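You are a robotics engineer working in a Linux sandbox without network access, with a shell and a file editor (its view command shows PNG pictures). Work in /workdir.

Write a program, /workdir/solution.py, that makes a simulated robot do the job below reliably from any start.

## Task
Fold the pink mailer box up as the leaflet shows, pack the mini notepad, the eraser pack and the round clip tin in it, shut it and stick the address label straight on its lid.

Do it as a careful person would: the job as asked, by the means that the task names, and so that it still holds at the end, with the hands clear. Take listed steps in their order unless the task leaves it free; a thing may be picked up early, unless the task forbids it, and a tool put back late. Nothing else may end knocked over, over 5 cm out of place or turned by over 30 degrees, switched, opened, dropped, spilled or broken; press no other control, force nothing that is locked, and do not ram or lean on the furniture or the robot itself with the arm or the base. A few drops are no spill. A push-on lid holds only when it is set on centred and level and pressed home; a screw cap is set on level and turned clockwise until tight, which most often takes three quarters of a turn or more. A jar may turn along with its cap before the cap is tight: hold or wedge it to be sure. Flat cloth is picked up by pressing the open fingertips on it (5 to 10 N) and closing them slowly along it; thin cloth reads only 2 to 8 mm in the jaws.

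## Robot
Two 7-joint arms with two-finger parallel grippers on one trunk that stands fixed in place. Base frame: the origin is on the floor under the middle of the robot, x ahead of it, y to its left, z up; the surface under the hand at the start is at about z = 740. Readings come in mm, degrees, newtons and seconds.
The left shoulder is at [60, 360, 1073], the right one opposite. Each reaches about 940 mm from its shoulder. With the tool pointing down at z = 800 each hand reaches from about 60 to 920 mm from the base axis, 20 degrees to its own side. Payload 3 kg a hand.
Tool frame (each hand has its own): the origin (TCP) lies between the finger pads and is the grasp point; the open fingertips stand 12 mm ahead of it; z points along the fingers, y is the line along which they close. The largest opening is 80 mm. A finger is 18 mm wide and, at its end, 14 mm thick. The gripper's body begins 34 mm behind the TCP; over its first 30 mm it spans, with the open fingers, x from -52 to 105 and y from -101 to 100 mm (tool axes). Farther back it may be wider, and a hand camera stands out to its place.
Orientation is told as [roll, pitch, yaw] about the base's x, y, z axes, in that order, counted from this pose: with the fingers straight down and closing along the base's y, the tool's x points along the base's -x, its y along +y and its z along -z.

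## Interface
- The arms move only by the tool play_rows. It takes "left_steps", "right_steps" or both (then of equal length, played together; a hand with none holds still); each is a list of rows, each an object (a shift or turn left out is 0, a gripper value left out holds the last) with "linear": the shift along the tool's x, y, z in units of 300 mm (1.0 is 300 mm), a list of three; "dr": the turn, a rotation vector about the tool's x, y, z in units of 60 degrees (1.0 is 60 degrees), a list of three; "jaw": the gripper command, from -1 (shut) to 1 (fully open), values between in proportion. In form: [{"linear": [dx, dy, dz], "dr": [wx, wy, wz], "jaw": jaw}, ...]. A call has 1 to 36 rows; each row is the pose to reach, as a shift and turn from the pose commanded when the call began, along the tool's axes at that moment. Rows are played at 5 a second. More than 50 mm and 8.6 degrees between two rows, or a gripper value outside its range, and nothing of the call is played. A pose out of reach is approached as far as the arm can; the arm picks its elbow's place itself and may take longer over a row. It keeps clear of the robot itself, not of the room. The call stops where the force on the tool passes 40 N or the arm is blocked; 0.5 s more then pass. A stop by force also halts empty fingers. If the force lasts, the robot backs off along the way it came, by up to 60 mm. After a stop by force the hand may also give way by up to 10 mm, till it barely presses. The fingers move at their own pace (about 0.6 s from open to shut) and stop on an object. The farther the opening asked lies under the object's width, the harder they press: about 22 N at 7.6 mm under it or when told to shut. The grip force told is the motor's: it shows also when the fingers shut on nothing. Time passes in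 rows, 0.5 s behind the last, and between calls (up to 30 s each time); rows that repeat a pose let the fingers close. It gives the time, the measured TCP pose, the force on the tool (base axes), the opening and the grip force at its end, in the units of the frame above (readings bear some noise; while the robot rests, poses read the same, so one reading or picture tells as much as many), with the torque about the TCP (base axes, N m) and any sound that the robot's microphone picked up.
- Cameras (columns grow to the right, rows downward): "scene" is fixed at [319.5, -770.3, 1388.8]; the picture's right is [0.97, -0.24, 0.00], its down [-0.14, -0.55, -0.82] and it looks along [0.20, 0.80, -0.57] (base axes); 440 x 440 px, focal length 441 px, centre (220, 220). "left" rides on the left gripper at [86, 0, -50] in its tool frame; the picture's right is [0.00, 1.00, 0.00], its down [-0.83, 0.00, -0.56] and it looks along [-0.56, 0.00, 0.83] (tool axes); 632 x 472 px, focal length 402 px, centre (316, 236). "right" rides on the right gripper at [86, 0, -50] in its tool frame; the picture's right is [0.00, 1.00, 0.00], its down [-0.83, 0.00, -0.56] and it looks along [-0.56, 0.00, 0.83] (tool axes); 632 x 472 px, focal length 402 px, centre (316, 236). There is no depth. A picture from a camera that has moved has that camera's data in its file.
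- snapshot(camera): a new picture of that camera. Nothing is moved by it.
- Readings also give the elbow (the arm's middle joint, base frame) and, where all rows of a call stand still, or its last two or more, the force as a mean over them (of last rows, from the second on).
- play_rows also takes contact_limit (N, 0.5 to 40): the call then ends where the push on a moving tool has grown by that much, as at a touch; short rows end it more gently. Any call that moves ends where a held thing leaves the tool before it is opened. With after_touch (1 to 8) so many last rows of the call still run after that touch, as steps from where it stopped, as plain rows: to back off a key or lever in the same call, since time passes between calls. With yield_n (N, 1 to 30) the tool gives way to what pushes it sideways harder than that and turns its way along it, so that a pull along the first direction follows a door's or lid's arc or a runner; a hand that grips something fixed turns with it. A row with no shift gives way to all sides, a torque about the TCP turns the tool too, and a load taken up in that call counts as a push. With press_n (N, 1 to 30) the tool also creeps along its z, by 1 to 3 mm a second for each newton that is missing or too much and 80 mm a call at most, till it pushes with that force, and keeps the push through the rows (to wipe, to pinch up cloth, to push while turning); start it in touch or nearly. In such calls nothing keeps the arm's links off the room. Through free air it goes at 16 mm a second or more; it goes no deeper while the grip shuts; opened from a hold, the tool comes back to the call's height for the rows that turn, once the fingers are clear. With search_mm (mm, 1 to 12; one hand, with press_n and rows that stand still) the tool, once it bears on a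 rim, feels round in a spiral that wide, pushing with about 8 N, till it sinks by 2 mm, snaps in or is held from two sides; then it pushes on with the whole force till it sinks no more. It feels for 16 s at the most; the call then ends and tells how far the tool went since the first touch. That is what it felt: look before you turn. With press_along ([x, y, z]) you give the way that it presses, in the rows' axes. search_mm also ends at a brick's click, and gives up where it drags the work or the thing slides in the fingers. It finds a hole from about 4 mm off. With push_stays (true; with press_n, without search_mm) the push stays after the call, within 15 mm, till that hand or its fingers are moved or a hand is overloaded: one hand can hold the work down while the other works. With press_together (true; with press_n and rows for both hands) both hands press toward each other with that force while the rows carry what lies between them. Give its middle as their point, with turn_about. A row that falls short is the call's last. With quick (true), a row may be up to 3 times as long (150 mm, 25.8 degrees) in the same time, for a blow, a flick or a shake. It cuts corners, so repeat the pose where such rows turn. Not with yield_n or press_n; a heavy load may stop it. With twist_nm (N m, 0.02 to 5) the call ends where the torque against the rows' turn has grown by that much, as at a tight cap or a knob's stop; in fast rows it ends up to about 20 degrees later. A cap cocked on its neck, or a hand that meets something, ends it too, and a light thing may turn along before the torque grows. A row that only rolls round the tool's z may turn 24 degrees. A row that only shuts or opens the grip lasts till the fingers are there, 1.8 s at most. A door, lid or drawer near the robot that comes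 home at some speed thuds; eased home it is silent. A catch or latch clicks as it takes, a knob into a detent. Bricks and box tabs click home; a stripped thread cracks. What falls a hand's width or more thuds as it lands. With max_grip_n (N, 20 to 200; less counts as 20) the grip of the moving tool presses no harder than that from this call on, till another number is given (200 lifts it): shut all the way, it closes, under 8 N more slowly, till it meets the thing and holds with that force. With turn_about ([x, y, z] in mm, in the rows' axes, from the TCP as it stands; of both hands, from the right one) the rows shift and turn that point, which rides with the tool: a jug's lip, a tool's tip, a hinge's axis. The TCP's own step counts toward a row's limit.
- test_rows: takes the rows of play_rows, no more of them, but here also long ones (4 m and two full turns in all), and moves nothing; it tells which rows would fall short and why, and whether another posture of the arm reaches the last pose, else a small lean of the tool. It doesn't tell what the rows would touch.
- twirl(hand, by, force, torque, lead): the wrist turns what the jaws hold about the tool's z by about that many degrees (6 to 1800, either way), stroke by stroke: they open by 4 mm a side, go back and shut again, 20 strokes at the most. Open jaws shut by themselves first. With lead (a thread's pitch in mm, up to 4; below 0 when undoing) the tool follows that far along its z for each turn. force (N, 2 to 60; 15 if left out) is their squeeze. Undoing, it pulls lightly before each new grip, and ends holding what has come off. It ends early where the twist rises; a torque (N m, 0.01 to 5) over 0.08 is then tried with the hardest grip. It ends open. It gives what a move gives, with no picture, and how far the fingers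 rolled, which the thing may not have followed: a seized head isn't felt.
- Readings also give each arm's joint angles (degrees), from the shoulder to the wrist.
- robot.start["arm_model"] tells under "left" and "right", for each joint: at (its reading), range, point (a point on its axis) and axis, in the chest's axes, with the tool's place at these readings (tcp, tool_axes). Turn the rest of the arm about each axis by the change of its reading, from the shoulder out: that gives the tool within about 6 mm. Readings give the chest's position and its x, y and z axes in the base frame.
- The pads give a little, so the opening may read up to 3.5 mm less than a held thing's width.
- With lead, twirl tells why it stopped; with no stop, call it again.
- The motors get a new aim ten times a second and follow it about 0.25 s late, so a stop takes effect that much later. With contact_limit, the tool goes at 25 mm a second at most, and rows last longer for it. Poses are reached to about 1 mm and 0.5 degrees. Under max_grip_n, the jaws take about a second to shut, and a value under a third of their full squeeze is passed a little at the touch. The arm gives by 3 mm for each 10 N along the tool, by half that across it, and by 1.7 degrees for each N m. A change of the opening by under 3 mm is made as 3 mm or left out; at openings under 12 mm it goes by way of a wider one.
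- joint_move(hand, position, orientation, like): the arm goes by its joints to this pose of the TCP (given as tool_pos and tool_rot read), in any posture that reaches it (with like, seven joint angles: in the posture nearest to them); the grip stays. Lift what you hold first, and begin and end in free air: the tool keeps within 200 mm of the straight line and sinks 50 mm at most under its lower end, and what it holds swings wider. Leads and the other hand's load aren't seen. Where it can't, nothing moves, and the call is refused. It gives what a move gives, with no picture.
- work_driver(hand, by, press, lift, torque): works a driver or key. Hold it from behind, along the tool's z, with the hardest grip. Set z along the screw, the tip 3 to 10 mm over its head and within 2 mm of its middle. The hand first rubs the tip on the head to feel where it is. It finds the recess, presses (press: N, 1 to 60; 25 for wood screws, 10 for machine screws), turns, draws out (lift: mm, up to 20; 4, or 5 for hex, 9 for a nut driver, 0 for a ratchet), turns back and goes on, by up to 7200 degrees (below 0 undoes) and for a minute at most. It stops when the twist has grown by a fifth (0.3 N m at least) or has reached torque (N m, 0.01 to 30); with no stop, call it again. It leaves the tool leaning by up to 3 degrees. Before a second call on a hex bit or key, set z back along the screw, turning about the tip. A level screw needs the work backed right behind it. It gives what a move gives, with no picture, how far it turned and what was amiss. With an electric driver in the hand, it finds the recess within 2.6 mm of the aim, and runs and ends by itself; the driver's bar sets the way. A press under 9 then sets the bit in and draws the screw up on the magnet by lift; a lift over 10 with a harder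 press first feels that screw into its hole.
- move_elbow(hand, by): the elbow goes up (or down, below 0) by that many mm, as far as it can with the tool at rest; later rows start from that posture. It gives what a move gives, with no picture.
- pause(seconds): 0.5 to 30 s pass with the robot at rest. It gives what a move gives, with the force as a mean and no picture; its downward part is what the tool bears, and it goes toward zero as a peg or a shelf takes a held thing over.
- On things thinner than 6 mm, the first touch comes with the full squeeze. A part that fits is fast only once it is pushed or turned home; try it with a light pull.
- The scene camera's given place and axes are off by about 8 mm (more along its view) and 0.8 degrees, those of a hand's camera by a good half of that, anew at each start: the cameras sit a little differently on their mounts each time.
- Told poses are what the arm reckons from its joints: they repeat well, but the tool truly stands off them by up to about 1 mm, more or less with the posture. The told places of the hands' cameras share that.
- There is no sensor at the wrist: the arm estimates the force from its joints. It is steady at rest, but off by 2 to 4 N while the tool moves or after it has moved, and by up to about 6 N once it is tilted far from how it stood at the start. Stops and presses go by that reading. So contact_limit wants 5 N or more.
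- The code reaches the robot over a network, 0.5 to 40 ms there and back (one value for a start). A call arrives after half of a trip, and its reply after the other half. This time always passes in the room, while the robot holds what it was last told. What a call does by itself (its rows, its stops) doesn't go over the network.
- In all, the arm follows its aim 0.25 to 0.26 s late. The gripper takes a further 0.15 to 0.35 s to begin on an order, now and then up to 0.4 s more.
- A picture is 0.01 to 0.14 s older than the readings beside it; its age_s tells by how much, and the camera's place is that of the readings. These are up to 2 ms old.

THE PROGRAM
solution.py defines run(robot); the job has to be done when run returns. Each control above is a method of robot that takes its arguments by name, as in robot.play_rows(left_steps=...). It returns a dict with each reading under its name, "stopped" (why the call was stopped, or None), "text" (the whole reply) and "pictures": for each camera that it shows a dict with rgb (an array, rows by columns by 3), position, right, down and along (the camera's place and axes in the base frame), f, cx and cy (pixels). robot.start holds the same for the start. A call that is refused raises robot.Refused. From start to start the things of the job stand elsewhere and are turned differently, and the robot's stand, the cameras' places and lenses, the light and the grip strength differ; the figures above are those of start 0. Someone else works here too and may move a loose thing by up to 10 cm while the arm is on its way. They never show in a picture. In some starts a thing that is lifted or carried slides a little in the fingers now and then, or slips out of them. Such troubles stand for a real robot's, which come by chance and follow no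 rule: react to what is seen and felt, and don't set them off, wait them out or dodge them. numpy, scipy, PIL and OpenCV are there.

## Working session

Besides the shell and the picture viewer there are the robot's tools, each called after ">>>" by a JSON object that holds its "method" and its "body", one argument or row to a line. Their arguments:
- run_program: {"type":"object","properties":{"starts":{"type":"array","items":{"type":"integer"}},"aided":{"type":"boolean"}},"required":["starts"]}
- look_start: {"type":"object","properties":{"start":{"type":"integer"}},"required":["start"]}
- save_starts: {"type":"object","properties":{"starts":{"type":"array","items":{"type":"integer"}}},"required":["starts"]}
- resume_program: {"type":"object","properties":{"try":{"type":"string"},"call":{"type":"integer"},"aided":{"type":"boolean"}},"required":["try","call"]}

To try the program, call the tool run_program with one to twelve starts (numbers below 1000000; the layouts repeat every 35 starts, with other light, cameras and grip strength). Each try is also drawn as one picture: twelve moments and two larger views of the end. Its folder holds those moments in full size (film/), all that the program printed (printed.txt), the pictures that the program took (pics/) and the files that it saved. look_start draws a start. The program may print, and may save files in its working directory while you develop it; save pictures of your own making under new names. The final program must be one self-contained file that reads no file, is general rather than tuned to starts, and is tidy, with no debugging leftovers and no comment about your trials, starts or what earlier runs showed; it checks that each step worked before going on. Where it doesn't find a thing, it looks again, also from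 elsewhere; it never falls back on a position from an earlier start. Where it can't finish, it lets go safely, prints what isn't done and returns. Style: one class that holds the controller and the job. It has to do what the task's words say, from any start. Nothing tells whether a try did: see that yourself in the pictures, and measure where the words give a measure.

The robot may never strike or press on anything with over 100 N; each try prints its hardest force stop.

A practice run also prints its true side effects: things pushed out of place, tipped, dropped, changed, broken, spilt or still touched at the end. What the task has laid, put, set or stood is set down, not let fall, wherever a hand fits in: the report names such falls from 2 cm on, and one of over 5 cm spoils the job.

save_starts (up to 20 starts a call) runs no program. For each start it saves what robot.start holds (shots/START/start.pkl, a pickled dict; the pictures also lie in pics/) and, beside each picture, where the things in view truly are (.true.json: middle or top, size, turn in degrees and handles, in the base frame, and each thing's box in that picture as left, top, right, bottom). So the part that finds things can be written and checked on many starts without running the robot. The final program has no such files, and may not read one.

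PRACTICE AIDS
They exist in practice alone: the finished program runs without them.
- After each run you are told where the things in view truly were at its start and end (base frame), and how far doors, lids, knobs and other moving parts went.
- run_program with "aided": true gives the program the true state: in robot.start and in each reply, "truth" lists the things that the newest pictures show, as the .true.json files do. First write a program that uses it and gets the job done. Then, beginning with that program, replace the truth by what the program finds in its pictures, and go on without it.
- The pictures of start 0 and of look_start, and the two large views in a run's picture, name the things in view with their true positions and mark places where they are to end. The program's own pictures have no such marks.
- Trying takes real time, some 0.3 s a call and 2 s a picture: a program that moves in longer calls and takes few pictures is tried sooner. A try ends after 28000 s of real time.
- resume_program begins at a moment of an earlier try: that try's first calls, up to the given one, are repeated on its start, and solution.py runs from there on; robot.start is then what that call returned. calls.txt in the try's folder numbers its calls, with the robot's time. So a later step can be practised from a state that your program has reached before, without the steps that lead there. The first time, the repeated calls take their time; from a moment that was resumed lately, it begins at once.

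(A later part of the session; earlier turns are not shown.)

```bash
cd /workdir; cat src/4job.py
```

```text
    # ------------------------------------------------------------------ handling the loose things

    def beside(self, name):
        """The place of a thing, or the nearest one at which the left arm is not stretched out."""
        offset = self.things[name][:2] - SHOULDER
        return SHOULDER + offset * min(1, 740 / np.linalg.norm(offset))

    def locate(self, name):
        """Looks for a thing from above its last known place, then from further off."""
        x, y = self.beside(name)
        hand = self.here(LEFT, BASE)
        for pose in ((x, y, max(hand[2], 110), *hand[3:], 80), (x, y, 275, 0, 0, 0, 80), *SURVEY):
            self.go(LEFT, pose, frame=BASE, hold=1)
            found = self.find_thing(name, [self.snap(LEFT)])
            if found is not None:
                self.things[name] = found
                return
        raise Unfinished(f"the {name} is not to be seen")

    def plan_grasp(self, name, turned, offset, lean):
        """The frame in which the left hand takes a thing, and its lean there, which is larger for far things."""
        x, y, heading = self.things[name]
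        yaws = np.arange(-120, 61, 15) if name == "tin" else wrap(heading + turned + 30, 180) - 30 + np.array([0, 180, -180])
        frames = np.array([(x, y, yaw) for yaw in yaws])
        inward = within(frames, SHOULDER) / self.reach(LEFT, (x, y))
        needed = lack(780, self.reach(LEFT, (x, y))) / 4
        hand = [(-31 - offset, 31 - offset, -102, 102), (-110 - offset, 54, -25, 25)]
        cost = self.crowding(frames, hand, 10) + lack(yaws, -160) + lack(80, yaws) + needed * (1 + inward[:, 0])
        for other in self.things.keys() - {name}:
            cost += lack(distance_to([(-9 - offset, 9, -54, 54)], within(frames, self.things[other][:2])), 45)
        best = np.argmin(cost + 0.02 * abs(yaws - self.aim[LEFT][3]))
        lean = max(lean, min(needed / max(-inward[best, 0], 0.3), 20))
        return frames[best], (0, -lean, np.clip(2 * needed * inward[best, 1], -5, 5))

    def pick_up(self, name, turned=0, offset=0, lean=0):
        """Takes a thing off the table with the left hand; returns the frame and attitude in which it did so."""
        def reach_to(*heights, **options):
            self.go(LEFT, *[(-offset, 0, height, *hand) for height in heights], frame=frame, **options)

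        for _ in range(4):
            self.locate(name)
            frame, hand = self.plan_grasp(name, turned, offset, lean)
            reach_to(110, 50, jaw=80, hold=1)
            found = self.find_thing(name, [self.snap(LEFT)])
            if found is not None and np.linalg.norm(found[:2] - frame[:2]) < 15:
                self.things[name] = found
                frame, hand = self.plan_grasp(name, turned, offset, lean)
                reach_to(30, 9, step=12)
                reach_to(9, jaw=0, hold=5)
                reach_to(45, step=15)
                if self.sense(LEFT, "width") > 30:
                    return frame, hand
            reach_to(110, jaw=80)
        raise Stuck(f"the {name} does not stay in the fingers")

    def carry(self, name, *poses, **options):
        """Moves the left hand with a thing in it, and keeps track of where the thing was last held."""
        try:
            for pose in poses:
                self.go(LEFT, pose, carrying=True, **options)
                if self.sense(LEFT, "width") < 30:
                    raise Stuck(f"the {name} slipped out of the fingers")
        finally:
            self.things[name][:2] = self.aim[LEFT][:2]

    def approach(self, name):
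        """The points that lead from beside the box to above a thing, clear of the upright lid."""
        x, y = within(self.box, self.beside(name))
        if self.folds["back"] < 45:
            return [(x, y, 140)]
        return [(-20, 300, 140), (x, max(y, 300), 140), (x, y, 140)] if y > 120 else [LOOK[:3], (x, y, 275)]

    def level(self, points):
        """Poses at these points of the box frame with the hand turned straight ahead."""
        return [(*point, -wrap(self.box[2])) for point in points]

    def set_aside(self, name, spot):
        self.let_go()
        self.elbows_up()
        self.go(LEFT, *self.level(self.approach(name)))
        frame, hand = self.pick_up(name)
        width, frame[:2] = self.sense(LEFT, "width"), spot
        self.carry(name, (0, 0, 45, *hand), frame=frame, step=30)
        self.carry(name, (0, 0, 9.5, *hand), frame=frame, step=8, hold=1)
        self.go(LEFT, (0, 0, 9.5, *hand, width + 16), frame=frame, hold=3)
        self.go(LEFT, (0, 0, 140), frame=frame)
        self.go(LEFT, *self.level(self.approach(name)[::-1]))
        self.measure()

    def pack(self, name):
        """Lowers a thing into the box until the hand is just over the walls, and lets go there."""
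        x, y, turned, offset, lean = PACKING[name]
        x, clear = x - offset, min(x - offset, -12)
        self.elbows_up()
        self.go(LEFT, *self.approach(name))
        lean = -self.pick_up(name, turned, offset, lean)[1][1]
        width, hand = self.sense(LEFT, "width"), self.here(LEFT)[3:]
        way = [(*point[:2], point[2] if point[2] > 140 else 50, *hand) for point in self.approach(name)[::-1]]
        self.carry(name, *way, (-20, 270, max(way[-1][2], 95), 0, -lean, 0), (clear, y, 95, 0, -lean, 0), step=30)
        low = (x, y, 27.5 + 0.4 * lean, 0, -lean, 0)
        self.carry(name, (min(x, 0), y, 50, 0, -lean, 0), (x, y, low[2] + 6, 0, -lean, 0), step=15)
        self.go(LEFT, low, step=3, hold=1)
        self.go(LEFT, (*low, width + 11), hold=3)
        self.go(LEFT, (clear, y, 60, 0, -lean, 0), (clear, y, 110, 0, -lean, 0), step=25)
        self.go(LEFT, (-20, 200, 140, 0, 0, 0, 80))
        self.measure()

    # ------------------------------------------------------------------ front and back wall

    def fold_front_wall(self):
        """The wall overhangs the table's edge: the hand further from it takes it as with a fork and turns it up."""
        def fork(angle, lean, radius, gap, rise=0.0, out=0.0):
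            x, z = (-56.5, 2 + rise) + radius * unit(180 - angle) + 1.5 * unit(90 - angle) \
                - gap / 2 * unit(lean) + out * unit(90 + lean)
            return x, -30, z, -90, -lean, 0

        self.elbows_up()
        side, angle = RIGHT if self.box[1] > 4.5 * self.box[2] else LEFT, self.folds["front"]
        self.go(-side, np.add(LOOK, (0, 90, 0, 0, 0, 0, 0)), frame=self.outlook())
        if angle < 12:
            self.go(side, fork(0, 30, 6, 70, out=130), fork(0, 30, 6, 70, out=50), jaw=70)
            self.go(side, fork(0, 30, 6, 70, 3), step=15, hold=1)
            self.go(side, fork(0, 30, 6, 56, 3), jaw=56, step=3, hold=2)
            self.go(side, fork(0, 30, 6, 56, -6), step=3, hold=1)
            self.go(side, fork(0, 30, 6, 56, -6), jaw=52.5, hold=2)
            self.go(side, *[fork(angle, 30 - angle, 6, 56, -6) for angle in np.linspace(3, 60, 20)], hold=5)
            self.go(side, *[fork(angle, 30 - angle, 6, 56, -1) for angle in range(54, 29, -6)], fork(30, 0, 6, 56, 4))
            self.go(side, fork(30, 0, 6, 66, 4), jaw=80, hold=2)
            self.go(side, fork(30, 0, 6, 66, 4, out=100))
            self.measure({"front": (23, 80)})
            return
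        lean = min(35, 90 - angle)
        gap = max(42 * cos(lean + angle) + 3 * sin(lean + angle) - 5, 3) + 10
        self.go(side, fork(angle, lean, 27, gap, out=130), fork(angle, lean, 27, gap, out=50), jaw=gap + 15)
        self.go(side, fork(angle, lean, 27, gap), step=15, hold=1)
        self.go(side, fork(90 - lean, lean, 27, 3, -1), jaw=0, step=3, hold=3)
        self.go(side, *[fork(angle, 90 - angle, 27, 3, -2) for angle in np.linspace(90 - lean, 122, 12)], hold=22)
        self.go(side, *[fork(angle, 90 - angle, 27, 3) for angle in np.linspace(115, 85, 6)])
        self.go(side, fork(85, 5, 27, 3), jaw=50, hold=3)
        self.go(side, fork(85, 5, 27, 3, out=100))
        self.measure({"front": (68, 100)})

    def touch_table(self, side, pose):
        """Lowers the hand at a pose until a finger is on the table; returns by how much it stands over the pose."""
        if self.here(side)[2] > pose[2] + 9:
            self.go(side, pose + (0, 0, 8, 0, 0, 0), step=15)
        if "as much as was asked" not in self.go(side, pose - (0, 0, 3, 0, 0, 0), step=1.2, contact_limit=5):
            self.go(side, pose - (0, 0, 6, 0, 0, 0), step=1.2, contact_limit=5)
        return self.here(side)[2] - pose[2]

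    def press_edge(self, side, pose, direction):
        """From a pose just over the table, moves on until the finger presses against an edge of the blank."""
        ahead = np.r_[direction, 0, 0, 0]
        self.go(side, pose, hold=1)
        self.go(side, pose + 16 * ahead, step=1.2, contact_limit=5)
        for _ in range(4):
            gone = (self.here(side) - pose) @ ahead
            self.go(side, pose + gone * ahead, hold=2, press_n=7, push=direction)
            if (self.here(side) - pose) @ ahead < gone + 3:
                return
        raise Stuck("the finger does not meet the edge of the blank")

    def raise_lid(self):
        """Presses a finger against the far edge of the blank and lifts lid and back wall by friction."""
        def push(x, z, twist, roll=0, across=0.0, **options):
            self.go(RIGHT, (x, 10 - across, z, twist, 0, roll), press_n=7, push=(-1, 0, 0), **options)
            return self.here(RIGHT)[[0, 2]]

        self.let_go()
        self.elbows_up()
        self.move({LEFT: [(-15, 30, 170, 0, 5, 0, 66)], RIGHT: [(315, 10, 170, -3, 0, 0, 48)]})
        self.hold_down(LEFT, (-15, 30, 4, 0, 5, 0), 22)
        self.go(RIGHT, (315, 10, 60, -3))
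        z = self.touch_table(RIGHT, np.array((315, 10, 1, -3, 0, 0))) + 1.2
        self.press_edge(RIGHT, np.array((315, 10, z, -3, 0, 0)), (-1, 0, 0))
        x, z = self.here(RIGHT)[[0, 2]]
        x, z = push(x - 1.7, z + 27.5, -3, step=2.5)
        x, z = push(x, z - 38 * sin(12), -3, 12, 0.6, swing=2.5)
        x, z = push(x, z, 3, 12, 0.6, swing=2)
        x, z = push(x - 3.8, z + 21.5, 3, 12, step=4)
        arc = [(x, z) - 239 * unit(12) + (239 + np.interp(angle, (14, 36), (0, 2.5))) * unit(angle)
               for angle in (16, 20, 25, 30, 36, 43, 50, 57, 64, 70)]
        self.go(RIGHT, *[(x, 10, z, 3, 0, 12) for x, z in arc], step=12, hold=12)
        self.go(RIGHT, *[(68.4 + 250 * cos(angle), 10, 245 * sin(angle) - 12, 3, 0, 12) for angle in (60, 50, 40)],
                (310, 10, 160), step=20)
        self.measure({"back": (24, 90)})

    def fold_back_wall(self):
        """Takes the raised lid over the top, and presses the back wall's crease so that it stays upright."""
        def behind(angle, radius, lean):
            x, z = (56.4, 1.5) + radius * unit(angle) + 1.5 * unit(angle - 90)
            return touching((x, 25, z), (9, 0), 0, lean, 10)

        self.let_go((0, 0, 130))
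        self.hold_left_wall()
        start = min(self.folds["back"], 100)
        if start < 60:
            x, z = (56.4, 0) + 241 * unit(start)
            self.go(RIGHT, (x + 40, 40, 275, 0, 0, 12), (x + 35, 40, max(z - 27, 10), 0, 0, 12), jaw=0)
        else:
            self.go(RIGHT, (0, 120, 290, 0, 0, 12), (150 + 241 * cos(start), 40, 290, 0, 0, 12), jaw=0)
        self.go(RIGHT, *[(66.4 + 241 * cos(angle), 40, max(241 * sin(angle) - 25, 10), 0, 0, 12)
                         for angle in np.linspace(start - 3, 100, 11)], step=15)
        self.go(RIGHT, behind(110, 215, 0), behind(120, 215, 0), behind(130, 200, 5), behind(128, 150, 22),
                behind(126, 90, 22), behind(124, 60, 22), step=15)
        self.go(RIGHT, behind(135, 60, 22), behind(146, 60, 22), step=3)
        self.go(RIGHT, behind(146, 60, 22), hold=22, press_n=29, push=(-sin(152), 0, cos(152)))
        self.go(RIGHT, behind(140, 60, 22), behind(125, 62, 22), behind(105, 64, 30), behind(90, 70, 32),
                behind(70, 80, 32), (150, 30, 200, 0, 10, 10), (150, 30, 290, 0, 0, 10), step=20)
        self.go(RIGHT, (0, 150, 290))
        self.measure({"back": (88, 110), "lid": (2, 30), "left back ear": (-18, 10), "right back ear": (-18, 10)})

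    def hold_left_wall(self):
        self.elbows_up()
        if not self.holder:
            self.go(LEFT, (0, 195, 170, -90, 0, 18, 66))
            self.hold_down(LEFT, (0, 195, 5.5, -90, 0, 18))

    def crease_front_wall(self):
        """Presses the front wall's crease so that the wall stays upright."""
        def before(angle):
            x, z = (-65.5, 3.5) + 60 * unit(180 - angle) + 1.5 * unit(270 - angle)
            return x, 25, z, 0, -10, 12

        self.hold_left_wall()
        self.go(RIGHT, (-70, 40, 250, 0, 0, 12), (-115, 30, 120, 0, -5, 12), (-120, 25, 50, 0, -10, 12), jaw=0)
        self.go(RIGHT, *map(before, np.linspace(60, 128, 9)), step=8)
        self.go(RIGHT, before(137), before(146), step=3)
        self.go(RIGHT, before(146), hold=22, press_n=29, push=(sin(163), 0, cos(163)))
        self.go(RIGHT, *map(before, np.linspace(140, 75, 6)), (-110, 25, 130, 0, -10, 12), step=20)
        self.let_go((0, 0, 140))
        self.measure({"front": (88, 110), "left front ear": (-18, 10), "right front ear": (-18, 10)})

    # ------------------------------------------------------------------ ears and side walls

    def hold_for(self, side):
        """Sets the elbows for work on one side of the box, while the other hand holds it down."""
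        if not self.holder:
            self.set_swivel(-side, ELBOW_OUT)
        self.set_swivel(side, ELBOW_IN)
        if self.holder:
            return
        if self.folds[HAND[-side] + " wall"] < 45:
            self.go(-side, (-10, 200, 150, 0, 0, 0, 76), (-12, 100, 130))
            self.hold_down(-side, (-12, 100, 4))
        else:
            self.hold_ridge(-side)

    def hold_ridge(self, side):
        self.go(side, (-20, 200, 150, 0, 0, 0, 80), (-12, 118, 130))
        self.hold_down(side, (-12, 118, 27))

    @staticmethod
    def ear_pose(end, angle, sag):
        """The pose in which a corner of the inner finger touches the outer face of an ear at this angle."""
        table = EAR_PATHS[end]
        *hand, height, out, wall = (np.interp(angle, table[:, 0], column) for column in table.T[1:])
        wall, way = 90 - (90 - wall) * sag, 1 if end == "back" else -1
        up, inward = np.array([way * cos(wall), 0, sin(wall)]), np.array([-way * sin(wall), 0, cos(wall)])
        along, normal = (0, cos(angle), 0) + sin(angle) * inward, (0, sin(angle), 0) - cos(angle) * inward
        point = (56.4 * way, 90, 1.5) + height * up + out * along + 1.5 * normal
        corners = np.array(rectangle(-9, 9, -54, -40)) @ tool_axes(*hand)[:, :2].T
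        weights = np.exp(-corners @ normal / 1.5)
        corner = weights @ corners / weights.sum()
        return np.r_[point - corner + normal * (corner @ normal - (corners @ normal).min()), hand]

    def fold_ear(self, side, end):
        self.hold_for(side)
        top, sag = (155, 1.0) if self.folds[HAND[-side] + " wall"] < 45 else (150, 0.25)

        def ear(angle, *shift):
            return self.ear_pose(end, angle, sag) + np.r_[shift or (0, 0, 0), 0, 0, 0]

        if end == "front":
            self.go(side, (-30, 230, 150, 0, 0, 5), ear(-40, 0, 0, 100), ear(-40), jaw=80)
        else:
            self.go(side, (60, 225, 150, -110, 5, 20), jaw=80)
            self.go(side, ear(-36, 12, 60, 50), ear(-36, 6, 25, 5), ear(-36), step=25)
        self.go(side, *map(ear, (-10, 10, 30, 45, 60, 75, 90, 105, 120)), step=8, swing=6)
        self.go(side, ear(130), ear(140), ear(top), step=3, hold=18)
        self.go(side, ear(130), ear(110), ear(85), ear(70, 0, 10, 0), ear(70, -10, 45, 80), step=20)
        self.measure({end: (self.folds[end], 100), f"{HAND[side]} {end} ear": (85, 115)})

    def straighten_walls(self, side):
        """Nudges back and front wall upright again, which folding the ears has pulled outward."""
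        self.go(side, (140, 200, 275, 0, 0, 15), (140, 50, 250, 0, 10, 15), (120, 50, 215, 0, 10, 15), jaw=0)
        self.go(side, (47, 50, 215, 0, 10, 15), step=12, hold=2)
        self.go(side, (90, 50, 220, 0, 10, 15), (90, 50, 270, 0, 10, 15), (-100, 100, 270, 0, 0, 15),
                (-100, 70, 50, 0, 0, 15))
        self.go(side, (-65.5, 70, 50, 0, 0, 15), step=4, hold=2)
        self.go(side, (-90, 70, 60, 0, 0, 15), (-80, 200, 120, 0, 0, 15))

    @staticmethod
    def on_flap(wall, bend, length, roll=0, shift=(0, 0)):
        """The pose with the inner finger's tip on the outer face of a side flap, which is bent at its ridge."""
        y, z = (93.2, 1.5) + 69.1 * unit(wall) + 6.8 * unit(wall + min(bend / 2, 12)) \
            + length * unit(wall + bend) - 1.5 * unit(wall + bend + 90) + shift
        return touching((-10, y, z), (0, -45), 0, 0, roll)

    def lift_flap(self, side, start):
        """Presses a finger against the outer edge of a side flap and bends the flap up by friction."""
        self.go(side, self.on_flap(0, start, 67, -1, (12, 100)), self.on_flap(0, start, 67, -1, (12, 60)), jaw=62)
        error = np.zeros(2)
        if start < 15:
            pose = self.on_flap(0, 0, 77, -1)
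            pose[2] += self.touch_table(side, pose) + 1.3
            self.press_edge(side, pose, (0, -1, 0))
            error = (self.here(side) - self.on_flap(0, 0, 67, -1))[1:3]
        else:
            self.go(side, self.on_flap(0, start, 67, 0, (12, -10)), step=15)
        for stages in ([(4, 0, -0.3), (8, 0, -0.3), (14, 0, -0.3), (20, 1, 0), (27, 2.5, 0), (36, 4, 0), (45, 4, 1)],
                       [(55, 4, 4), (68, 3, 8), (78, 2, 14)]):
            poses = [self.on_flap(0, bend, 67 - squeeze, 0, error - (0, max(sink, 10) if start >= 15 else sink))
                     for bend, squeeze, sink in stages if bend > start]
            if poses:
                self.go(side, *poses, step=3)

    def fold_side_wall(self, side):
        """Rolls the side flap up, over the ears and down inside the box, and latches it."""
        name = HAND[side]
        wall, bend = self.folds[name + " wall"], self.folds[name + " ridge"] + self.folds[name + " inner wall"]
        self.hold_for(side)
        if wall < 30:
            self.straighten_walls(side)
            self.lift_flap(side, min(bend, 75))
            poses = [self.on_flap(angle, 81, length, roll) for angle, length, roll in
                     ((0, 45, 8), (12, 41, 14), (25, 40, 17), (45, 40, 18), (65, 40, 18), (80, 41, 18), (90, 42, 18))]
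        else:
            angles = np.linspace(wall - 15, 88, 6)
            if bend < 95:
                poses = [self.on_flap(angle, min(bend, 81), 42, 18) for angle in angles]
            else:
                poses = [touching((-10, *((95, 1.5) + 62 * unit(angle))), (0, 31), 0, 0, 28) for angle in angles]
            self.go(side, (-10, 200, 170), poses[0] + (0, 10, 50, 0, 0, 0), jaw=62)
        self.go(side, *poses, step=6, swing=3)
        self.go(side, (-10, 76, 62, 0, 0, 14, 48), step=3, hold=2)
        if self.here(-side)[2] < 15:
            self.let_go((-3, 0, 12), (-3, 80, 16), (-10, 100, 120))
        else:
            self.let_go((-3, 0, 55), (-10, 100, 100))
        self.go(side, (-10, 74, 52, 0, 0, 5, 44), (-10, 74, 42), (-10, 74, 31), step=3)
        self.go(side, (-10, 81, 31, 0, 0, 0, 30), step=3, hold=2)
        self.go(side, (-10, 87, 31, 0, 0, 0, 18), step=3, hold=2)
        self.go(side, (-10, 89.8, 31, 0, 0, 0, 0), step=3, hold=7)
        for opening in (9.7, 9.0, 10.4, 9.7) if self.sense(side, "width") > 6.5 else ():
            self.press_ridge_home(side, opening)
            if self.clicks:
                break
        self.go(side, (-10, 89.8, 31, 0, 0, 0, 24), hold=4)
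        self.go(side, (-10, 84, 31, 0, 0, 0, 40), hold=4)
        self.go(side, (-10, 84, 130), (-20, 200, 170))
        walls = {"front": (88, 95), "back": (88, 95)}
        if self.clicks:
            self.folds.update({f"{name} {part}": 90.0 for part in ("wall", "ridge", "inner wall", "front ear", "back ear")})
            self.measure(walls)
        else:
            self.measure({f"{name} wall": (90, 93), f"{name} ridge": (70, 90), f"{name} inner wall": (90, 120), **walls})

    def press_ridge_home(self, side, opening):
        """Presses the double wall down, and closes the fingers on it so that its tabs slide into their slots."""
        self.go(side, (-10, 89.8, 31, 0, 0, 0, 14), hold=5)
        self.go(side, (-10, 89.8, 21), step=2, hold=2)
        self.go(side, (-10, 89.8, 21, 0, 0, 0, opening), hold=6)
        if not self.clicks:
            self.go(side, (-10, 89.8, 21, 0, 0, 0, 5), hold=6)
        for z in (19, 17, 15):
            if self.sense(side, "wrist_force")[2] < 27:
                self.go(side, (-10, 89.8, z), step=2, hold=2)
        self.go(side, (-10, 89.8, 31), step=3)

    # ------------------------------------------------------------------ shutting the box

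    @staticmethod
    def sideways(x, y, z, opening=80):
        """The hand reaching in from its side; x is the inner face of the finger nearer to the robot."""
        return x + opening / 2, y, z, 90, 0, 75, opening

    @staticmethod
    def upright(x, z, opening=80, y=10):
        """The hand pointing down astride the lid; x is the inner face of the finger nearer to the robot."""
        return x + opening / 2, y, z, -90, 0, 0, opening

    def pinch_wing(self, side):
        """Folds a wing of the upright lid forward and pinches it against the lid."""
        hand = self.sideways
        self.go(side, (-15, 290, 170), (80, 290, 190), hand(80, 220, 150), hand(80, 175, 125))
        self.go(side, hand(78, 128, 120), step=15)
        self.go(side, hand(54, 126, 120), hand(36, 118, 118), hand(26, 104, 116), hand(22, 85, 112), hand(24, 68, 108),
                hand(28, 54, 106), step=6)
        self.go(side, hand(32, 52, 106, 60), hand(38, 52, 106, 35), hand(44, 52, 106, 20), step=4, hold=2)
        self.go(side, hand(48, 52, 106, 8), step=2, hold=18)

    def release_wing(self, side):
        hand = self.sideways
        self.go(side, hand(39, 52, 106, 30), hand(26, 56, 106, 56), hand(20, 85, 108, 68), hand(14, 125, 110), step=10)

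    def press_ridge(self, side):
        self.go(side, self.sideways(-36, 115, 100, 60), self.sideways(-36, 88, 92, 60), step=15)
        self.hold_down(side, self.sideways(-36, 88, 82, 60), 22)

    def fold_lid_flaps(self):
        """Creases both wings and the tuck flap, one hand steadying the box or the lid for the other."""
        hand = self.upright
        self.elbows_up()
        self.hold_ridge(RIGHT)
        self.pinch_wing(LEFT)
        self.release_wing(LEFT)
        self.let_go((-3, -10, 63), (-3, 172, 123))
        self.press_ridge(LEFT)
        self.pinch_wing(RIGHT)
        self.let_go((0, 12, 28), (6, 112, 58))
        self.go(LEFT, (60, 220, 270, 0, 0, 10), hand(74, 270, y=100), hand(74, 260))
        self.go(LEFT, hand(72, 226), step=15)
        self.go(LEFT, hand(50, 224), hand(30, 214), hand(18, 200), hand(14, 182), step=5)
        self.go(LEFT, hand(12, 170), hand(6, 158), step=4)
        self.go(LEFT, hand(6, 158, 50), hold=12)
        self.go(LEFT, hand(-5, 170), hand(-5, 275), step=15)
        self.release_wing(RIGHT)
        self.go(RIGHT, self.sideways(14, 220, 150), (0, 260, 250, 0, 0, 10))
        self.measure({"lid": (0, 30), "left wing": (100, 130), "right wing": (100, 130), "tuck": (65, 110)})

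    def shut_lid(self):
        """Brings the lid down with the tuck flap caged between the fingers, and presses it home."""
        def hand(x, z, opening=80, y=-30):
            return self.upright(x, z, opening, y)

        def cage(lid):
            crease = (57, 70.5) + 109.5 * unit(90 + lid)
            x, z = crease + 40 * unit(204 + lid) + 1.5 * unit(114 + lid)
            return hand(x, z, min(80, crease[0] + ((crease[1] - z) * sin(lid) + 1.5) / cos(lid) - x))

        self.elbows_up()
        self.go(RIGHT, (0, 260, 250, 0, 0, 10), self.sideways(-36, 220, 140, 60))
        self.press_ridge(RIGHT)
        self.go(LEFT, hand(-4, 275, y=100), hand(-4, 260), hand(6, 225, 60))
        self.go(LEFT, hand(8, 185, 60), hand(10, 168, 56), cage(8), step=6, hold=2)
        self.go(LEFT, *map(cage, (15, 22, 30, 37, 44, 50, 56, 60, 64)), step=4)
        self.go(LEFT, hand(-70, 90), hand(-84, 86), hand(-92, 78), step=3)
        self.go(LEFT, hand(-92, 72), step=2, hold=10)
        self.go(LEFT, hand(-92, 140), step=10)
        self.let_go((0, 12, 28), (6, 112, 58))
        self.go(RIGHT, (0, 260, 250, 0, 0, 10))
        self.measure({"lid": (90, 90), "tuck": (90, 90)})

    # ------------------------------------------------------------------ the label

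    def stick_label(self):
        """Pinches the label's free end, peels it off the feeder and lays it on the lid from its far end."""
        yaw, swing = (-90, 40) if self.label[2] < 8 else (90, 45)

        def pinch(x, y, z, tilt=45):
            return x, y, z, *attitude(tool_axes(yaw, -tilt, 0) @ turn((0, 1, 0), swing), yaw)

        self.elbows_up()
        self.go(LEFT, (40, 260, 220, -90, 0, 30))
        self.go(RIGHT, (-60, 0, 200), frame=self.label, jaw=80, hold=1)
        found = self.find_label([self.snap(RIGHT)])
        self.label = self.label if found is None else found
        self.go(RIGHT, pinch(-68, 0, 170), pinch(-58, 0, 81), frame=self.label, jaw=24)
        self.go(RIGHT, pinch(-48, 0, 78), pinch(-28, 0, 78), frame=self.label, step=6, hold=1)
        self.go(RIGHT, pinch(-28, 0, 82), frame=self.label, jaw=0, step=2, hold=5)
        self.go(RIGHT, pinch(-20, 0, 95), pinch(-8, 0, 123), frame=self.label, step=4)
        self.go(RIGHT, pinch(-3, 0, 175), frame=self.label, step=8)
        self.go(RIGHT, pinch(-13, 20, 185), step=25)
        self.go(RIGHT, pinch(-13, 20, 135), step=15, hold=2)
        self.go(RIGHT, pinch(-13, 20, 114), pinch(-19, 20, 104), pinch(-24, 20, 94), pinch(-26.5, 20, 86), step=3)
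        self.go(RIGHT, pinch(-26, 20, 84, 30), pinch(-25, 20, 81.5, 15), pinch(-23.5, 20, 79, 2), swing=3)

        # The far finger holds the label down while the near one, opening, peels itself off the glue.
        self.go(RIGHT, self.here(RIGHT), hold=6, press_n=8, push=(0, 0, -1))
        pose = self.here(RIGHT)
        self.go(RIGHT, *[(*pose, opening) for opening in range(4, 57, 4)], hold=2, press_n=8, push=(0, 0, -1))
        self.rise(RIGHT, 150)
        self.measure()
        self.pat_label()
        self.measure()

    def pat_label(self):
        """Presses the label down all over, from its middle outward."""
        self.go(RIGHT, (0, 20, 150), (0, 20, 85), jaw=4)
        for opening in (4, 34):
            self.go(RIGHT, (0, 20, 78, 0, 0, 0, opening), hold=3)
            for x in (0, 16, 32, -16, -32):
                self.go(RIGHT, (x, 20, 78), *[(x, 20, 64.5 + 0.035 * x)] * 4, (x, 20, 78), step=7)
        self.rise(RIGHT, 150)
```

```bash
cd /workdir; cat src/1motion.py
```

```text
    # ------------------------------------------------------------------ moving the arms

    def sense(self, side, what):
        return np.array(self.reading[f"{HAND[side]}_{what}"], float)

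    def measured(self, side, near):
        """The hand's pose in the base frame, as the arm reports it."""
        axes = Rotation.from_euler("xyz", self.sense(side, "tool_rot"), degrees=True).as_matrix() @ FINGERS_DOWN
        return np.r_[self.sense(side, "tool_pos") + 12 * axes[:, 2], attitude(axes, near)]

    def here(self, side, frame=None):
        """The hand's pose as hand poses are written, in the box frame unless another is given."""
        frame = self.box if frame is None else np.array(frame)
        pose = self.measured(side, self.aim[side][3])
        pose = np.r_[within(frame, pose[:2]), pose[2] - TABLE, pose[3] - frame[2], within(frame * (0, 0, 1), pose[4:])]
        return pose * (1, side, 1, side, 1, side)

    @staticmethod
    def in_base(side, pose, frame):
        x, y, z, yaw, lean_x, lean_y, opening = np.r_[pose, (0, 0, 0, np.nan)[len(pose) - 3:]]
        return np.r_[place(frame, (x, side * y)), TABLE + z, frame[2] + side * yaw,
                     place((0, 0, frame[2]), (lean_x, side * lean_y)), opening]

    def go(self, side, *poses, **options):
        return self.move({side: poses}, **options)

    def move(self, paths, frame=None, jaw=None, push=None, **options):
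        """Takes each hand through its poses. push: the way in which a call with press_n presses."""
        frame = self.box if frame is None else frame
        paths = {side: np.array([self.in_base(side, pose, frame) for pose in poses]) for side, poses in paths.items()}
        for side, path in paths.items():
            if jaw is not None:
                path[:, 6] = jaw
            if push is not None:
                direction = rz(frame[2]) @ np.multiply(push, (1, side, 1))
                options["press_along"] = (direction @ tool_axes(*self.aim[side][3:])).tolist()
        return self.follow(paths, **options)

    def follow(self, paths, step=40.0, swing=7.0, hold=0, carrying=False, **options):
        """Plays poses of the base frame as rows of at most step mm and swing degrees; returns what the robot told."""
        if self.holder in paths:
            self.holder = None
        rows = {side: [] for side in paths}
        for side, path in paths.items():
            for start, end in zip([self.aim[side], *path], path):
                start = np.r_[start[:6], end[6]]
                angle = abs(end[3] - start[3]) + np.linalg.norm(end[4:6] - start[4:6])
                count = max((np.linalg.norm(end[:3] - start[:3]) + 0.21 * angle) / step, angle / swing, 1)
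                rows[side] += list(np.linspace(start, end, int(np.ceil(count)) + 1)[1:])
        count = max(map(len, rows.values())) + hold
        rows = {side: part + part[-1:] * (count - len(part)) for side, part in rows.items()}
        told = ""
        for first in range(0, count, 36):
            last = min(first + 36, count) - 1
            self.reading = self.robot.play_rows(**options, **{
                HAND[side] + "_steps": [self.row(side, pose) for pose in rows[side][first:last + 1]] for side in rows})
            text, stopped = self.reading["text"], self.reading["stopped"] or ""
            told += text
            self.clicks += text.count("click")
            for side in rows:
                end = rows[side][last][:6]
                now = self.measured(side, (self.aim[side][3] + end[3]) / 2)
                astray = np.linalg.norm((now - end)[:3]) > 2 and np.linalg.norm(self.sense(side, "wrist_force")) < 5
                lost = stopped or "press_n" in options or "out of reach" in text
                self.aim[side] = now if lost or astray or end[2] > TABLE + 135 else end
            if "as much as was asked" in stopped:
                break
            if "held thing left" in stopped and not carrying:
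                row = min(first + int(re.search(r"row (\d+)", stopped).group(1)), count - 1)
                return told + self.follow({side: rows[side][row:] for side in rows}, step, swing, **options)
            short = [float(value) for values in re.findall(r"short by ([\d.]+) mm and ([\d.]+)", text) for value in values]
            if stopped or max(short, default=0) > 8:
                raise Stuck(stopped or "a pose is out of reach")
            if short and last + 1 < count:
                return told + self.follow({side: rows[side][last + 1:] for side in rows}, step, swing, **options)
        return told

    def row(self, side, pose):
        start, end = tool_axes(*self.aim[side][3:]), tool_axes(*pose[3:6])
        shift = pose[:3] - self.aim[side][:3] - 12 * (end - start)[:, 2]
        row = {"linear": (shift @ start / 300).tolist(),
               "dr": (Rotation.from_matrix(start.T @ end).as_rotvec(degrees=True) / 60).tolist()}
        return row if np.isnan(pose[6]) else {**row, "jaw": float(np.clip(pose[6] / 40 - 1, -1, 1))}

    def rise(self, side, height):
        pose = self.here(side)
        if pose[2] < height - 5:
            self.go(side, (*pose[:2], height, *pose[3:]))

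    def hold_down(self, side, pose, force=25):
        """Comes down on the box at a pose and leaves the hand pressing there."""
        self.go(side, (*pose[:2], pose[2] + 10, *pose[3:]), step=25)
        self.go(side, pose, step=5)
        self.go(side, pose, hold=6, press_n=force, push_stays=True, push=(0, 0, -1))
        self.holder = side

    def let_go(self, *shifts):
        """Lifts the holding hand off the box by these shifts, and then clear of it."""
        side, self.holder = self.holder, None
        if side:
            pose = self.here(side)
            self.go(side, *[pose + np.r_[shift, 0, 0, 0] for shift in shifts or [(-3, 0, 100)]])

    def arm_shape(self, side, joints):
        """TCP, tool axes and swivel (the elbow's angle inward from straight up) at these joint angles."""
        model = self.arm_model[HAND[side]]
        matrix, shift, points = np.eye(3), np.zeros(3), []
        for zero, point, axis, angle in zip(model["at"], np.array(model["point"]), np.array(model["axis"]), joints):
            points.append(matrix @ point + shift)
            matrix = matrix @ rotation(axis * (angle - zero))
            shift = points[-1] - matrix @ point
        line, elbow = points[5] - points[1], points[3] - points[1]
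        inward = np.cross(line, (0, 0, 1))
        up = np.cross(inward, line) / np.linalg.norm(line)
        swivel = np.degrees(np.arctan2(side * elbow @ inward, elbow @ up))
        return matrix @ model["tcp"] + shift, matrix @ np.array(model["tool_axes"]).T, swivel

    def swivel(self, side):
        return self.arm_shape(side, self.sense(side, "joint angles"))[2]

    def set_swivel(self, side, swivel=ELBOW_UP):
        """Swings the elbow round to this angle. It is taken over the top only far out, where the joints allow that."""
        start, twist = self.swivel(side), abs(self.sense(side, "joint angles")[2])
        if abs(start - swivel) < 12 and (swivel or twist < 15):
            return
        if start * np.sign(swivel) > 20 or not swivel and twist < 50:
            self.go(side, LOOK, frame=self.outlook(), hold=1)
        else:
            self.rise(side, 230)
            self.go(side, (660, max(400, side * self.box[1] + 330), 230), frame=BASE, hold=1)
        joints = self.sense(side, "joint angles")
        tcp, axes, start = self.arm_shape(side, joints)
        pose = {"position": self.sense(side, "tool_pos").tolist(), "orientation": self.sense(side, "tool_rot").tolist()}

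        def misfit(joints, angle):
            now = self.arm_shape(side, joints)
            return np.r_[(now[0] - tcp) / 5, Rotation.from_matrix(now[1] @ axes.T).as_rotvec(degrees=True),
                         now[2] - angle if angle else joints[2]]

        for angle in np.linspace(start, swivel, int(abs(swivel - start) / 25) + 2)[1:]:
            for _ in range(10):
                error = misfit(joints, angle)
                slopes = np.array([misfit(joints + step, angle) - error for step in np.eye(7) * 0.01]).T * 100
                change = np.linalg.solve(slopes.T @ slopes + 1e-3 * np.eye(7), -slopes.T @ error)
                joints = joints + change * min(1, 20 / max(abs(change).max(), 1e-6))
            if joints[1] < 0 and abs(joints[0]) > 100:
                joints[:3] = wrap(joints[:3] * (1, -1, 1) + (180, 0, 180))
            try:
                self.reading = self.robot.joint_move(hand=HAND[side], like=joints.tolist(), **pose)
            except self.robot.Refused:
                break
        self.aim[side] = self.measured(side, 0)
        self.go(side, LOOK, frame=self.outlook())

    def elbows_up(self):
        for side in sorted(HAND, key=self.swivel, reverse=True):
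            if side != self.holder:
                self.set_swivel(side)

    def outlook(self):
        """The frame in which the hands take up their places for looking at the box."""
        x, y = self.box[:2] if abs(self.box[2]) < 35 else place(self.box, (60, 0))
        return max(x, 450), np.clip(y, -60, 60), np.clip(self.box[2], -15, 15) * (abs(self.box[2]) < 35)
```

```bash
cd /workdir; for s in 5 13 24 2 9; do echo "--- $s"; grep "== end" runs/081_start$s/log.txt | cut -c1-150 | tail -4; grep -v "^ *$" runs/081_start$s/printed.txt | cut -c1-200 | tail -12; done
```

```text
--- 5
1624 == end 15 l=2 lw=90 lr=79 rbe=90 rw=90 rr=88 riw=91 box[550 -97 -2.0] not[-2.1 31 11.0 0 0] era[24 -25 11.0 -90 0] tin[-22 -29 11.0 -66 0]
1721 == end 16 t=63 lw=90 lr=78 liw=101 lwg=98 rw=90 rr=88 riw=92 rwg=104 box[553 -96 -3.0] not[-3.7 33 11.0 0 0] era[24 -25 11.0 -90 0] tin[-23 -28 1
1773 == end 17 f=89 b=91 l=89 t=91 lw=90 lr=77 liw=102 lwg=98 rw=90 rr=88 riw=91 rwg=103 box[552 -97 -3.0] not[-2.7 33 11.0 0 0] era[24 -24 11.0 -90 0
1868 == end 18 f=89 b=91 l=91 t=88 lw=90 lr=77 liw=102 lwg=98 rw=90 rr=88 riw=91 rwg=103 lab[-1.8 -22 70 -1.0 2.0]
  ! slide 816 row 8 (left hand): the force on the tool passed its limit at 49 N (the readings are from after the stop)
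raise the front wall: stopped in row 8 (left hand): the force on the tool passed its limit at 49 N (the readings are from after the stop); the commanded pose is now the measured one
  ! slide 816 row 7 (left hand): the force on the tool passed its limit at 47 N (the readings are from after the stop)
raise the front wall: stopped in row 7 (left hand): the force on the tool passed its limit at 47 N (the readings are from after the stop); the commanded pose is now the measured one
  step 6 fold the right front ear tries 2
  ! fold_lid_flaps 1297 row 8 (right hand): the held thing left the tool
  ! stick_label 1339 row 22 (right hand): the force on the tool passed its limit at 40 N (the readings are from after the stop)
stick the label on: stopped in row 22 (right hand): the force on the tool passed its limit at 40 N (the readings are from after the stop); the commanded pose is now the measured one
  ! pat_label 1364 row 7 (right hand): the force on the tool passed its limit at 40 N (the readings are from after the stop)
stick the label on: stopped in row 7 (right hand): the force on the tool passed its limit at 40 N (the readings are from after the stop); the commanded pose is now the measured one
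  step 18 stick the label on tries 2
end t=1868 step 18
--- 13
280 == end 5 l=6 lbe=-19 lfe=-18 rbe=-18 rfe=-18 box[543 -1.0 2.0]
357 == end 6 f=72 b=83 l=6 lbe=-19 lfe=-18 rfe=94 box[549 1.0 3.0]
388 == end 7 f=72 b=74 l=6 lbe=-19 lfe=-18 rfe=94 box[549 1.0 3.0]
627 == end 8 l=6 lbe=-19 lfe=-18 rfe=94 rw=52 rr=36 riw=76 box[551 73 3.0]
  step 6 fold the right front ear tries 2
  ! fold_side_wall 1223 row 4 (right hand): the held thing left the tool
  ! press_ridge_home 1243 row 4 (right hand): the held thing left the tool
  ! fold_side_wall 1221 row 11 (right hand): the force on the tool passed its limit at 42 N (the readings are from after the stop)
fold the right wall: stopped in row 11 (right hand): the force on the tool passed its limit at 42 N (the readings are from after the stop); the commanded pose is now the measured one
  ! fold_side_wall 1221 row 11 (right hand): the force on the tool passed its limit at 43 N (the readings are from after the stop)
fold the right wall: stopped in row 11 (right hand): the force on the tool passed its limit at 43 N (the readings are from after the stop); the commanded pose is now the measured one
  ! fold_side_wall 1221 row 10 (right hand): the force on the tool passed its limit at 46 N (the readings are from after the stop)
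fold the right wall: stopped in row 10 (right hand): the force on the tool passed its limit at 46 N (the readings are from after the stop); the commanded pose is now the measured one
  step 8 fold the right wall tries 4
Not done: fold the right wall
end t=632 step 8
--- 24
459 == end 5 l=4 lbe=-20 lfe=-20 rbe=-19 rfe=-19 box[578 -40 11.0]
517 == end 6 f=75 b=83 l=4 lbe=-20 lfe=-20 rfe=89 box[581 -39 12.0]
589 == end 7 f=75 b=70 l=3 lbe=-16 lfe=-20 rfe=89 box[588 -40 13.0]
817 == end 8 l=3 t=36 lbe=-16 lfe=-20 rfe=89 rw=51 rr=29 riw=71 box[555 48 14.0]
  step 7 fold the right back ear tries 2
  ! fold_side_wall 1221 row 5 (right hand): the force on the tool passed its limit at 43 N (the readings are from after the stop)
fold the right wall: stopped in row 5 (right hand): the force on the tool passed its limit at 43 N (the readings are from after the stop); the commanded pose is now the measured one
  ! fold_side_wall 1216 row 10 (right hand): the force on the tool passed its limit at 40 N (the readings are from after the stop)
fold the right wall: stopped in row 10 (right hand): the force on the tool passed its limit at 40 N (the readings are from after the stop); the commanded pose is now the measured one
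  ! back_off 1454 row 3 (right hand): the force on the tool passed its limit at 40 N (the readings are from after the stop)
  ! fold_side_wall 1216 row 10 (right hand): the force on the tool passed its limit at 40 N (the readings are from after the stop) (hand on the other arm); the com
fold the right wall: stopped in row 10 (right hand): the force on the tool passed its limit at 40 N (the readings are from after the stop) (hand on the other arm); the commanded pose is now the measur
  ! back_off 1454 row 2 (right hand): the force on the tool passed its limit at 40 N (the readings are from after the stop)
  step 8 fold the right wall tries 4
Not done: fold the right wall
end t=822 step 8
--- 2
373 == end 5 l=4 lbe=-20 lfe=-18 rbe=-19 rfe=-18 box[552 -15.0 14.0]
428 == end 6 f=74 b=82 l=4 lbe=-20 lfe=-18 rfe=89 box[555 -14.0 15.0]
459 == end 7 f=74 b=74 l=4 lbe=-20 lfe=-18 rfe=89 box[555 -15.0 15.0]
706 == end 8 l=3 lbe=-20 lfe=-18 rfe=89 rw=52 rr=34 riw=77 box[542 44 14.0]
raise the front wall: stopped in row 9 (left hand): the force on the tool passed its limit at 40 N (the readings are from after the stop); the commanded pose is now the measured one
  ! fold_side_wall 1223 row 5 (right hand): the held thing left the tool
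  ! press_ridge_home 1243 row 4 (right hand): the held thing left the tool
  ! fold_side_wall 1221 row 12 (right hand): the force on the tool passed its limit at 46 N (the readings are from after the stop)
fold the right wall: stopped in row 12 (right hand): the force on the tool passed its limit at 46 N (the readings are from after the stop); the commanded pose is now the measured one
  ! fold_side_wall 1221 row 12 (right hand): the force on the tool passed its limit at 47 N (the readings are from after the stop)
fold the right wall: stopped in row 12 (right hand): the force on the tool passed its limit at 47 N (the readings are from after the stop); the commanded pose is now the measured one
  ! fold_side_wall 1221 row 12 (right hand): the force on the tool passed its limit at 45 N (the readings are from after the stop)
fold the right wall: stopped in row 12 (right hand): the force on the tool passed its limit at 45 N (the readings are from after the stop); the commanded pose is now the measured one
  step 8 fold the right wall tries 4
Not done: fold the right wall
end t=711 step 8
--- 9
326 == end 5 lbe=-21 lfe=-18 rbe=-19 rfe=-17 box[614 11.0 -8.0]
382 == end 6 f=73 b=80 lbe=-21 lfe=-18 rfe=90 box[618 11.0 -7.0]
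412 == end 7 f=73 b=74 lbe=-20 lfe=-18 rfe=90 box[618 11.0 -7.0]
644 == end 8 lbe=-20 lfe=-18 rfe=90 rw=52 rr=32 riw=77 box[622 103 -7.0]
18 survey [622 -50 63] [0.5 395 -90 -346] [665 -370 -37]
  ! raise_lid 1051 left hand out of reach, approached as far as the arm can: row 11 (row 11: the arm would meet the other arm; short by 8.0 mm and 2.0 degrees)
  ! fold_side_wall 1222 row 4 (right hand): the held thing left the tool
  ! fold_side_wall 1221 row 12 (right hand): the force on the tool passed its limit at 43 N (the readings are from after the stop)
fold the right wall: stopped in row 12 (right hand): the force on the tool passed its limit at 43 N (the readings are from after the stop); the commanded pose is now the measured one
  ! fold_side_wall 1221 row 11 (right hand): the force on the tool passed its limit at 44 N (the readings are from after the stop)
fold the right wall: stopped in row 11 (right hand): the force on the tool passed its limit at 44 N (the readings are from after the stop); the commanded pose is now the measured one
  ! fold_side_wall 1221 row 12 (right hand): the force on the tool passed its limit at 43 N (the readings are from after the stop)
fold the right wall: stopped in row 12 (right hand): the force on the tool passed its limit at 43 N (the readings are from after the stop); the commanded pose is now the measured one
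  step 8 fold the right wall tries 4
Not done: fold the right wall
end t=648 step 8
```

```bash
cd /workdir; cat dev/devjob.py; cat dev/build.py
```

```text
# ---- development wrapper
import sys as _sys, pickle as _pickle, base64 as _b64, zlib as _zlib, traceback as _tb, time as _time
fm = lambda v: '[' + ' '.join('%.0f' % x if abs(x) > 20 or abs(x) < .25 else '%.1f' % x for x in v) + ']'
def tname(n):
    return 'pink mailer box ' + {'front': 'front wall', 'back': 'back wall', 'tuck': 'tuck flap'}.get(n, n.replace('t wall', 't outer wall').replace('ridge', 'wall top').replace('wing', 'lid wing'))
short = lambda n: ''.join(w[0] for w in n.split()) + ('g' if 'wing' in n else '')
TN = {'notepad': 'mini notepad', 'eraser pack': 'eraser pack', 'tin': 'round clip tin', 'label': 'address label'}
class Proxy:
    def __init__(s, r): s._r = r; s.n = 0; s.pics = 0; s.truth = {}; s.fresh = {}; s.Refused = r.Refused; s.start = dict(r.start); s.start.setdefault('arm_model', AM); s.t = r.start.get('t', 0)
    def __getattr__(s, k):
        def f(**a):
            s.n += 1; r = getattr(s._r, k)(**a); s.t = r.get('t', s.t)
            s.fresh = {t['name']: t for t in r.get('truth') or []}; s.truth.update(s.fresh); return r
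        return f
KEEP = 'box folds camera_error wood things label edges clutter holder aim clicks stage awkward'.split()
class Dev(MailerJob):
    def __init__(s, robot):
        super().__init__(Proxy(robot)); s.logf = open('log.txt', 'w'); s.k = 0; s.fits = []; s.first = 0; s.states = {}
        if STATE:
            d = _pickle.loads(_zlib.decompress(_b64.b64decode(STATE))); s.first = d.pop('k'); s.robot.n = d.pop('n'); s.__dict__.update(d)
    def log(s, *a): print('%.0f' % s.robot.t, *a, file=s.logf, flush=True)
    def say(s, *a): print('%.0f' % s.robot.t, *a); s.log('##', *a)
    def tbox(s):
        t = s.robot.truth.get('pink mailer box'); return t and np.r_[t['centre'][:2], wrap(t['yaw'] + 90)]
    def angles(s, T):
        o = ['%s=%.0f' % (short(n), T[tname(n)]['now']) for n in s.folds if tname(n) in T and abs(T[tname(n)]['now']) > 1.5]
        if 'pink mailer box' in T: o.append('box' + fm(s.tbox()) + ('t%d' % T['pink mailer box']['tilt'] if T['pink mailer box']['tilt'] else ''))
        for n, m in TN.items():
            if m in T and (n == 'label' and s.folds['lid'] > 45 or n != 'label' and T[m]['centre'][2] > 749):
                o.append(n[:3] + fm(np.r_[within(s.tbox(), np.array(T[m]['centre'][:2])), T[m]['centre'][2] - 740, wrap(T[m]['yaw'] + 90 - s.tbox()[2], 180), T[m]['tilt']]))
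        return ' '.join(o)
    def follow(s, paths, *a, **k):
        f = _sys._getframe(1)
        while f.f_code.co_name in ('move', 'go', 'follow', 'carry', 'push', 'visit', 'hold_down', 'rise', 'reach_to'): f = f.f_back
        told = 'STUCK'
        try:
            told = super().follow(paths, *a, **k); return told
        finally:
            ex = [l[:150].replace('stopped in row', 'row').replace('; the commanded pose', '|').split('|')[0] for l in (told if told != 'STUCK' else s.reading['text']).split('\n') if any(w in l for w in ('stopped', 'reach', 'leant', 'heard', 'meet'))]
            s.log('#%d %s:%d' % (s.robot.n, f.f_code.co_name, f.f_lineno), *['%s%s F%s w%.0f s%.0f j%d' % (HAND[h][0], fm(s.here(h)), fm(np.round(s.sense(h, 'wrist_force'))), s.sense(h, 'width'), s.arm_shape(h, s.sense(h, 'joint angles'))[2], s.sense(h, 'joint angles')[2]) for h in paths], s.angles(s.robot.fresh), *ex)
            for l in ex:
                if 'as much' not in l and 'click' not in l: print('  !', f.f_code.co_name, f.f_lineno, l)
    def snap(s, side):
        v = super().snap(side); v['n'] = s.robot.n; v['truth'] = s.robot.fresh; return v
    def fit(s, views, loose=None):
        rec = dict(n=[(v['n'], v['name'], v['position']) for v in views], box=s.box.copy(), folds=dict(s.folds), loose=dict(loose or {}), err=s.camera_error, wood=s.wood, k=s.k, things=dict(s.things), holder=s.holder)
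        T = {}
        for v in views: T.update(v['truth'])
        q = 1
        if MODE != 'truth': q = super().fit(views, loose)
        if T and any(tname(n) not in T for n in loose or {}) or T and 'pink mailer box' not in T:
            s.robot.snapshot(camera='scene'); T.update(s.robot.fresh)
        rec['truth'] = T; s.fits.append(rec); _pickle.dump(s.fits, open('fits.pkl', 'wb'))
        if T and MODE == 'truth':
            s.box = s.tbox(); s.folds.update({n: T[tname(n)]['now'] for n in s.folds if tname(n) in T})
            s.things.update({n: np.r_[T[m]['centre'][:2], T[m]['yaw'] + 90] for n, m in TN.items() if m in T and n != 'label'})
        if MODE == 'truth': s.log('fit', s.angles(T))
        else: s.log('fit %.2f' % q, fm(s.box), *['%s=%.0f' % (short(n), s.folds[n]) for n in loose or {}], '| true', s.angles(T), '| err', fm(wrap(s.box - s.tbox())) if s.tbox() is not None else '')
        s.T = T; return q
    def survey(s):
        if not STATE: super().survey(); s.say('survey', fm(s.box), fm(np.ravel(s.edges)), fm(s.label))
    def plan_route(s, stages):
        r = super().plan_route(stages); s.log('route', *[k[0] + fm(w[-1]) + str(len(w)) for k, w in list(r.items())[::-1]]); return r
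    def achieve(s, what, action, done, *a, **k):
        s.k += 1
        if s.k < s.first: return
        if s.k > LAST: raise Unfinished('(dev stop)')
        s.states[s.k] = _zlib.compress(_pickle.dumps(dict({n: getattr(s, n) for n in KEEP if hasattr(s, n)}, k=s.k, n=s.robot.n))); _pickle.dump(s.states, open('states.pkl', 'wb'))
        s.log('== step', s.k, what); s.tries = 0; s.T = {}
        def act(): s.tries += 1; action()
        try: super().achieve(what, act, done, *a, **k)
        finally:
            s.log('== end', s.k, s.angles(s.T))
            if s.tries != 1: print('  step', s.k, what, 'tries', s.tries)
    def back_off(s):
        if s.k <= LAST: s.robot.snapshot(camera='scene'); super().back_off()
def run(robot):
    j = Dev(robot)
    try: j.work()
    except Exception: print(_tb.format_exc()[-900:])
    print('end t=%.0f step %d' % (j.robot.t, j.k))
"""build.py final | truth|vision [last_step] [run step]"""
import os,sys,glob,pickle,base64,zlib,py_compile
src=lambda pat:''.join(open(f).read() for f in sorted(glob.glob('/workdir/src/'+pat)))
a=sys.argv[1:]
if a[0]=='final': s=src('*.py')
else:
    st=''
    if len(a)>2:
        raw=pickle.load(open(f'/workdir/runs/{a[2]}/states.pkl','rb'))[int(a[3])]; st=base64.b64encode(raw).decode()
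        print('resume at call',pickle.loads(zlib.decompress(raw))['n'])
    s=src('[0-8]*.py')+f"\nMODE={a[0]!r}; LAST={a[1] if len(a)>1 else 99}; STATE={st!r}\n"+open('/workdir/dev/job1.py').readline()+open('/workdir/dev/devjob.py').read()
if a[0]!='final' and os.environ.get('EXP'): s+=open('/workdir/dev/'+os.environ['EXP']).read()
open('/workdir/solution.py','w').write(s); py_compile.compile('/workdir/solution.py',doraise=True)
```

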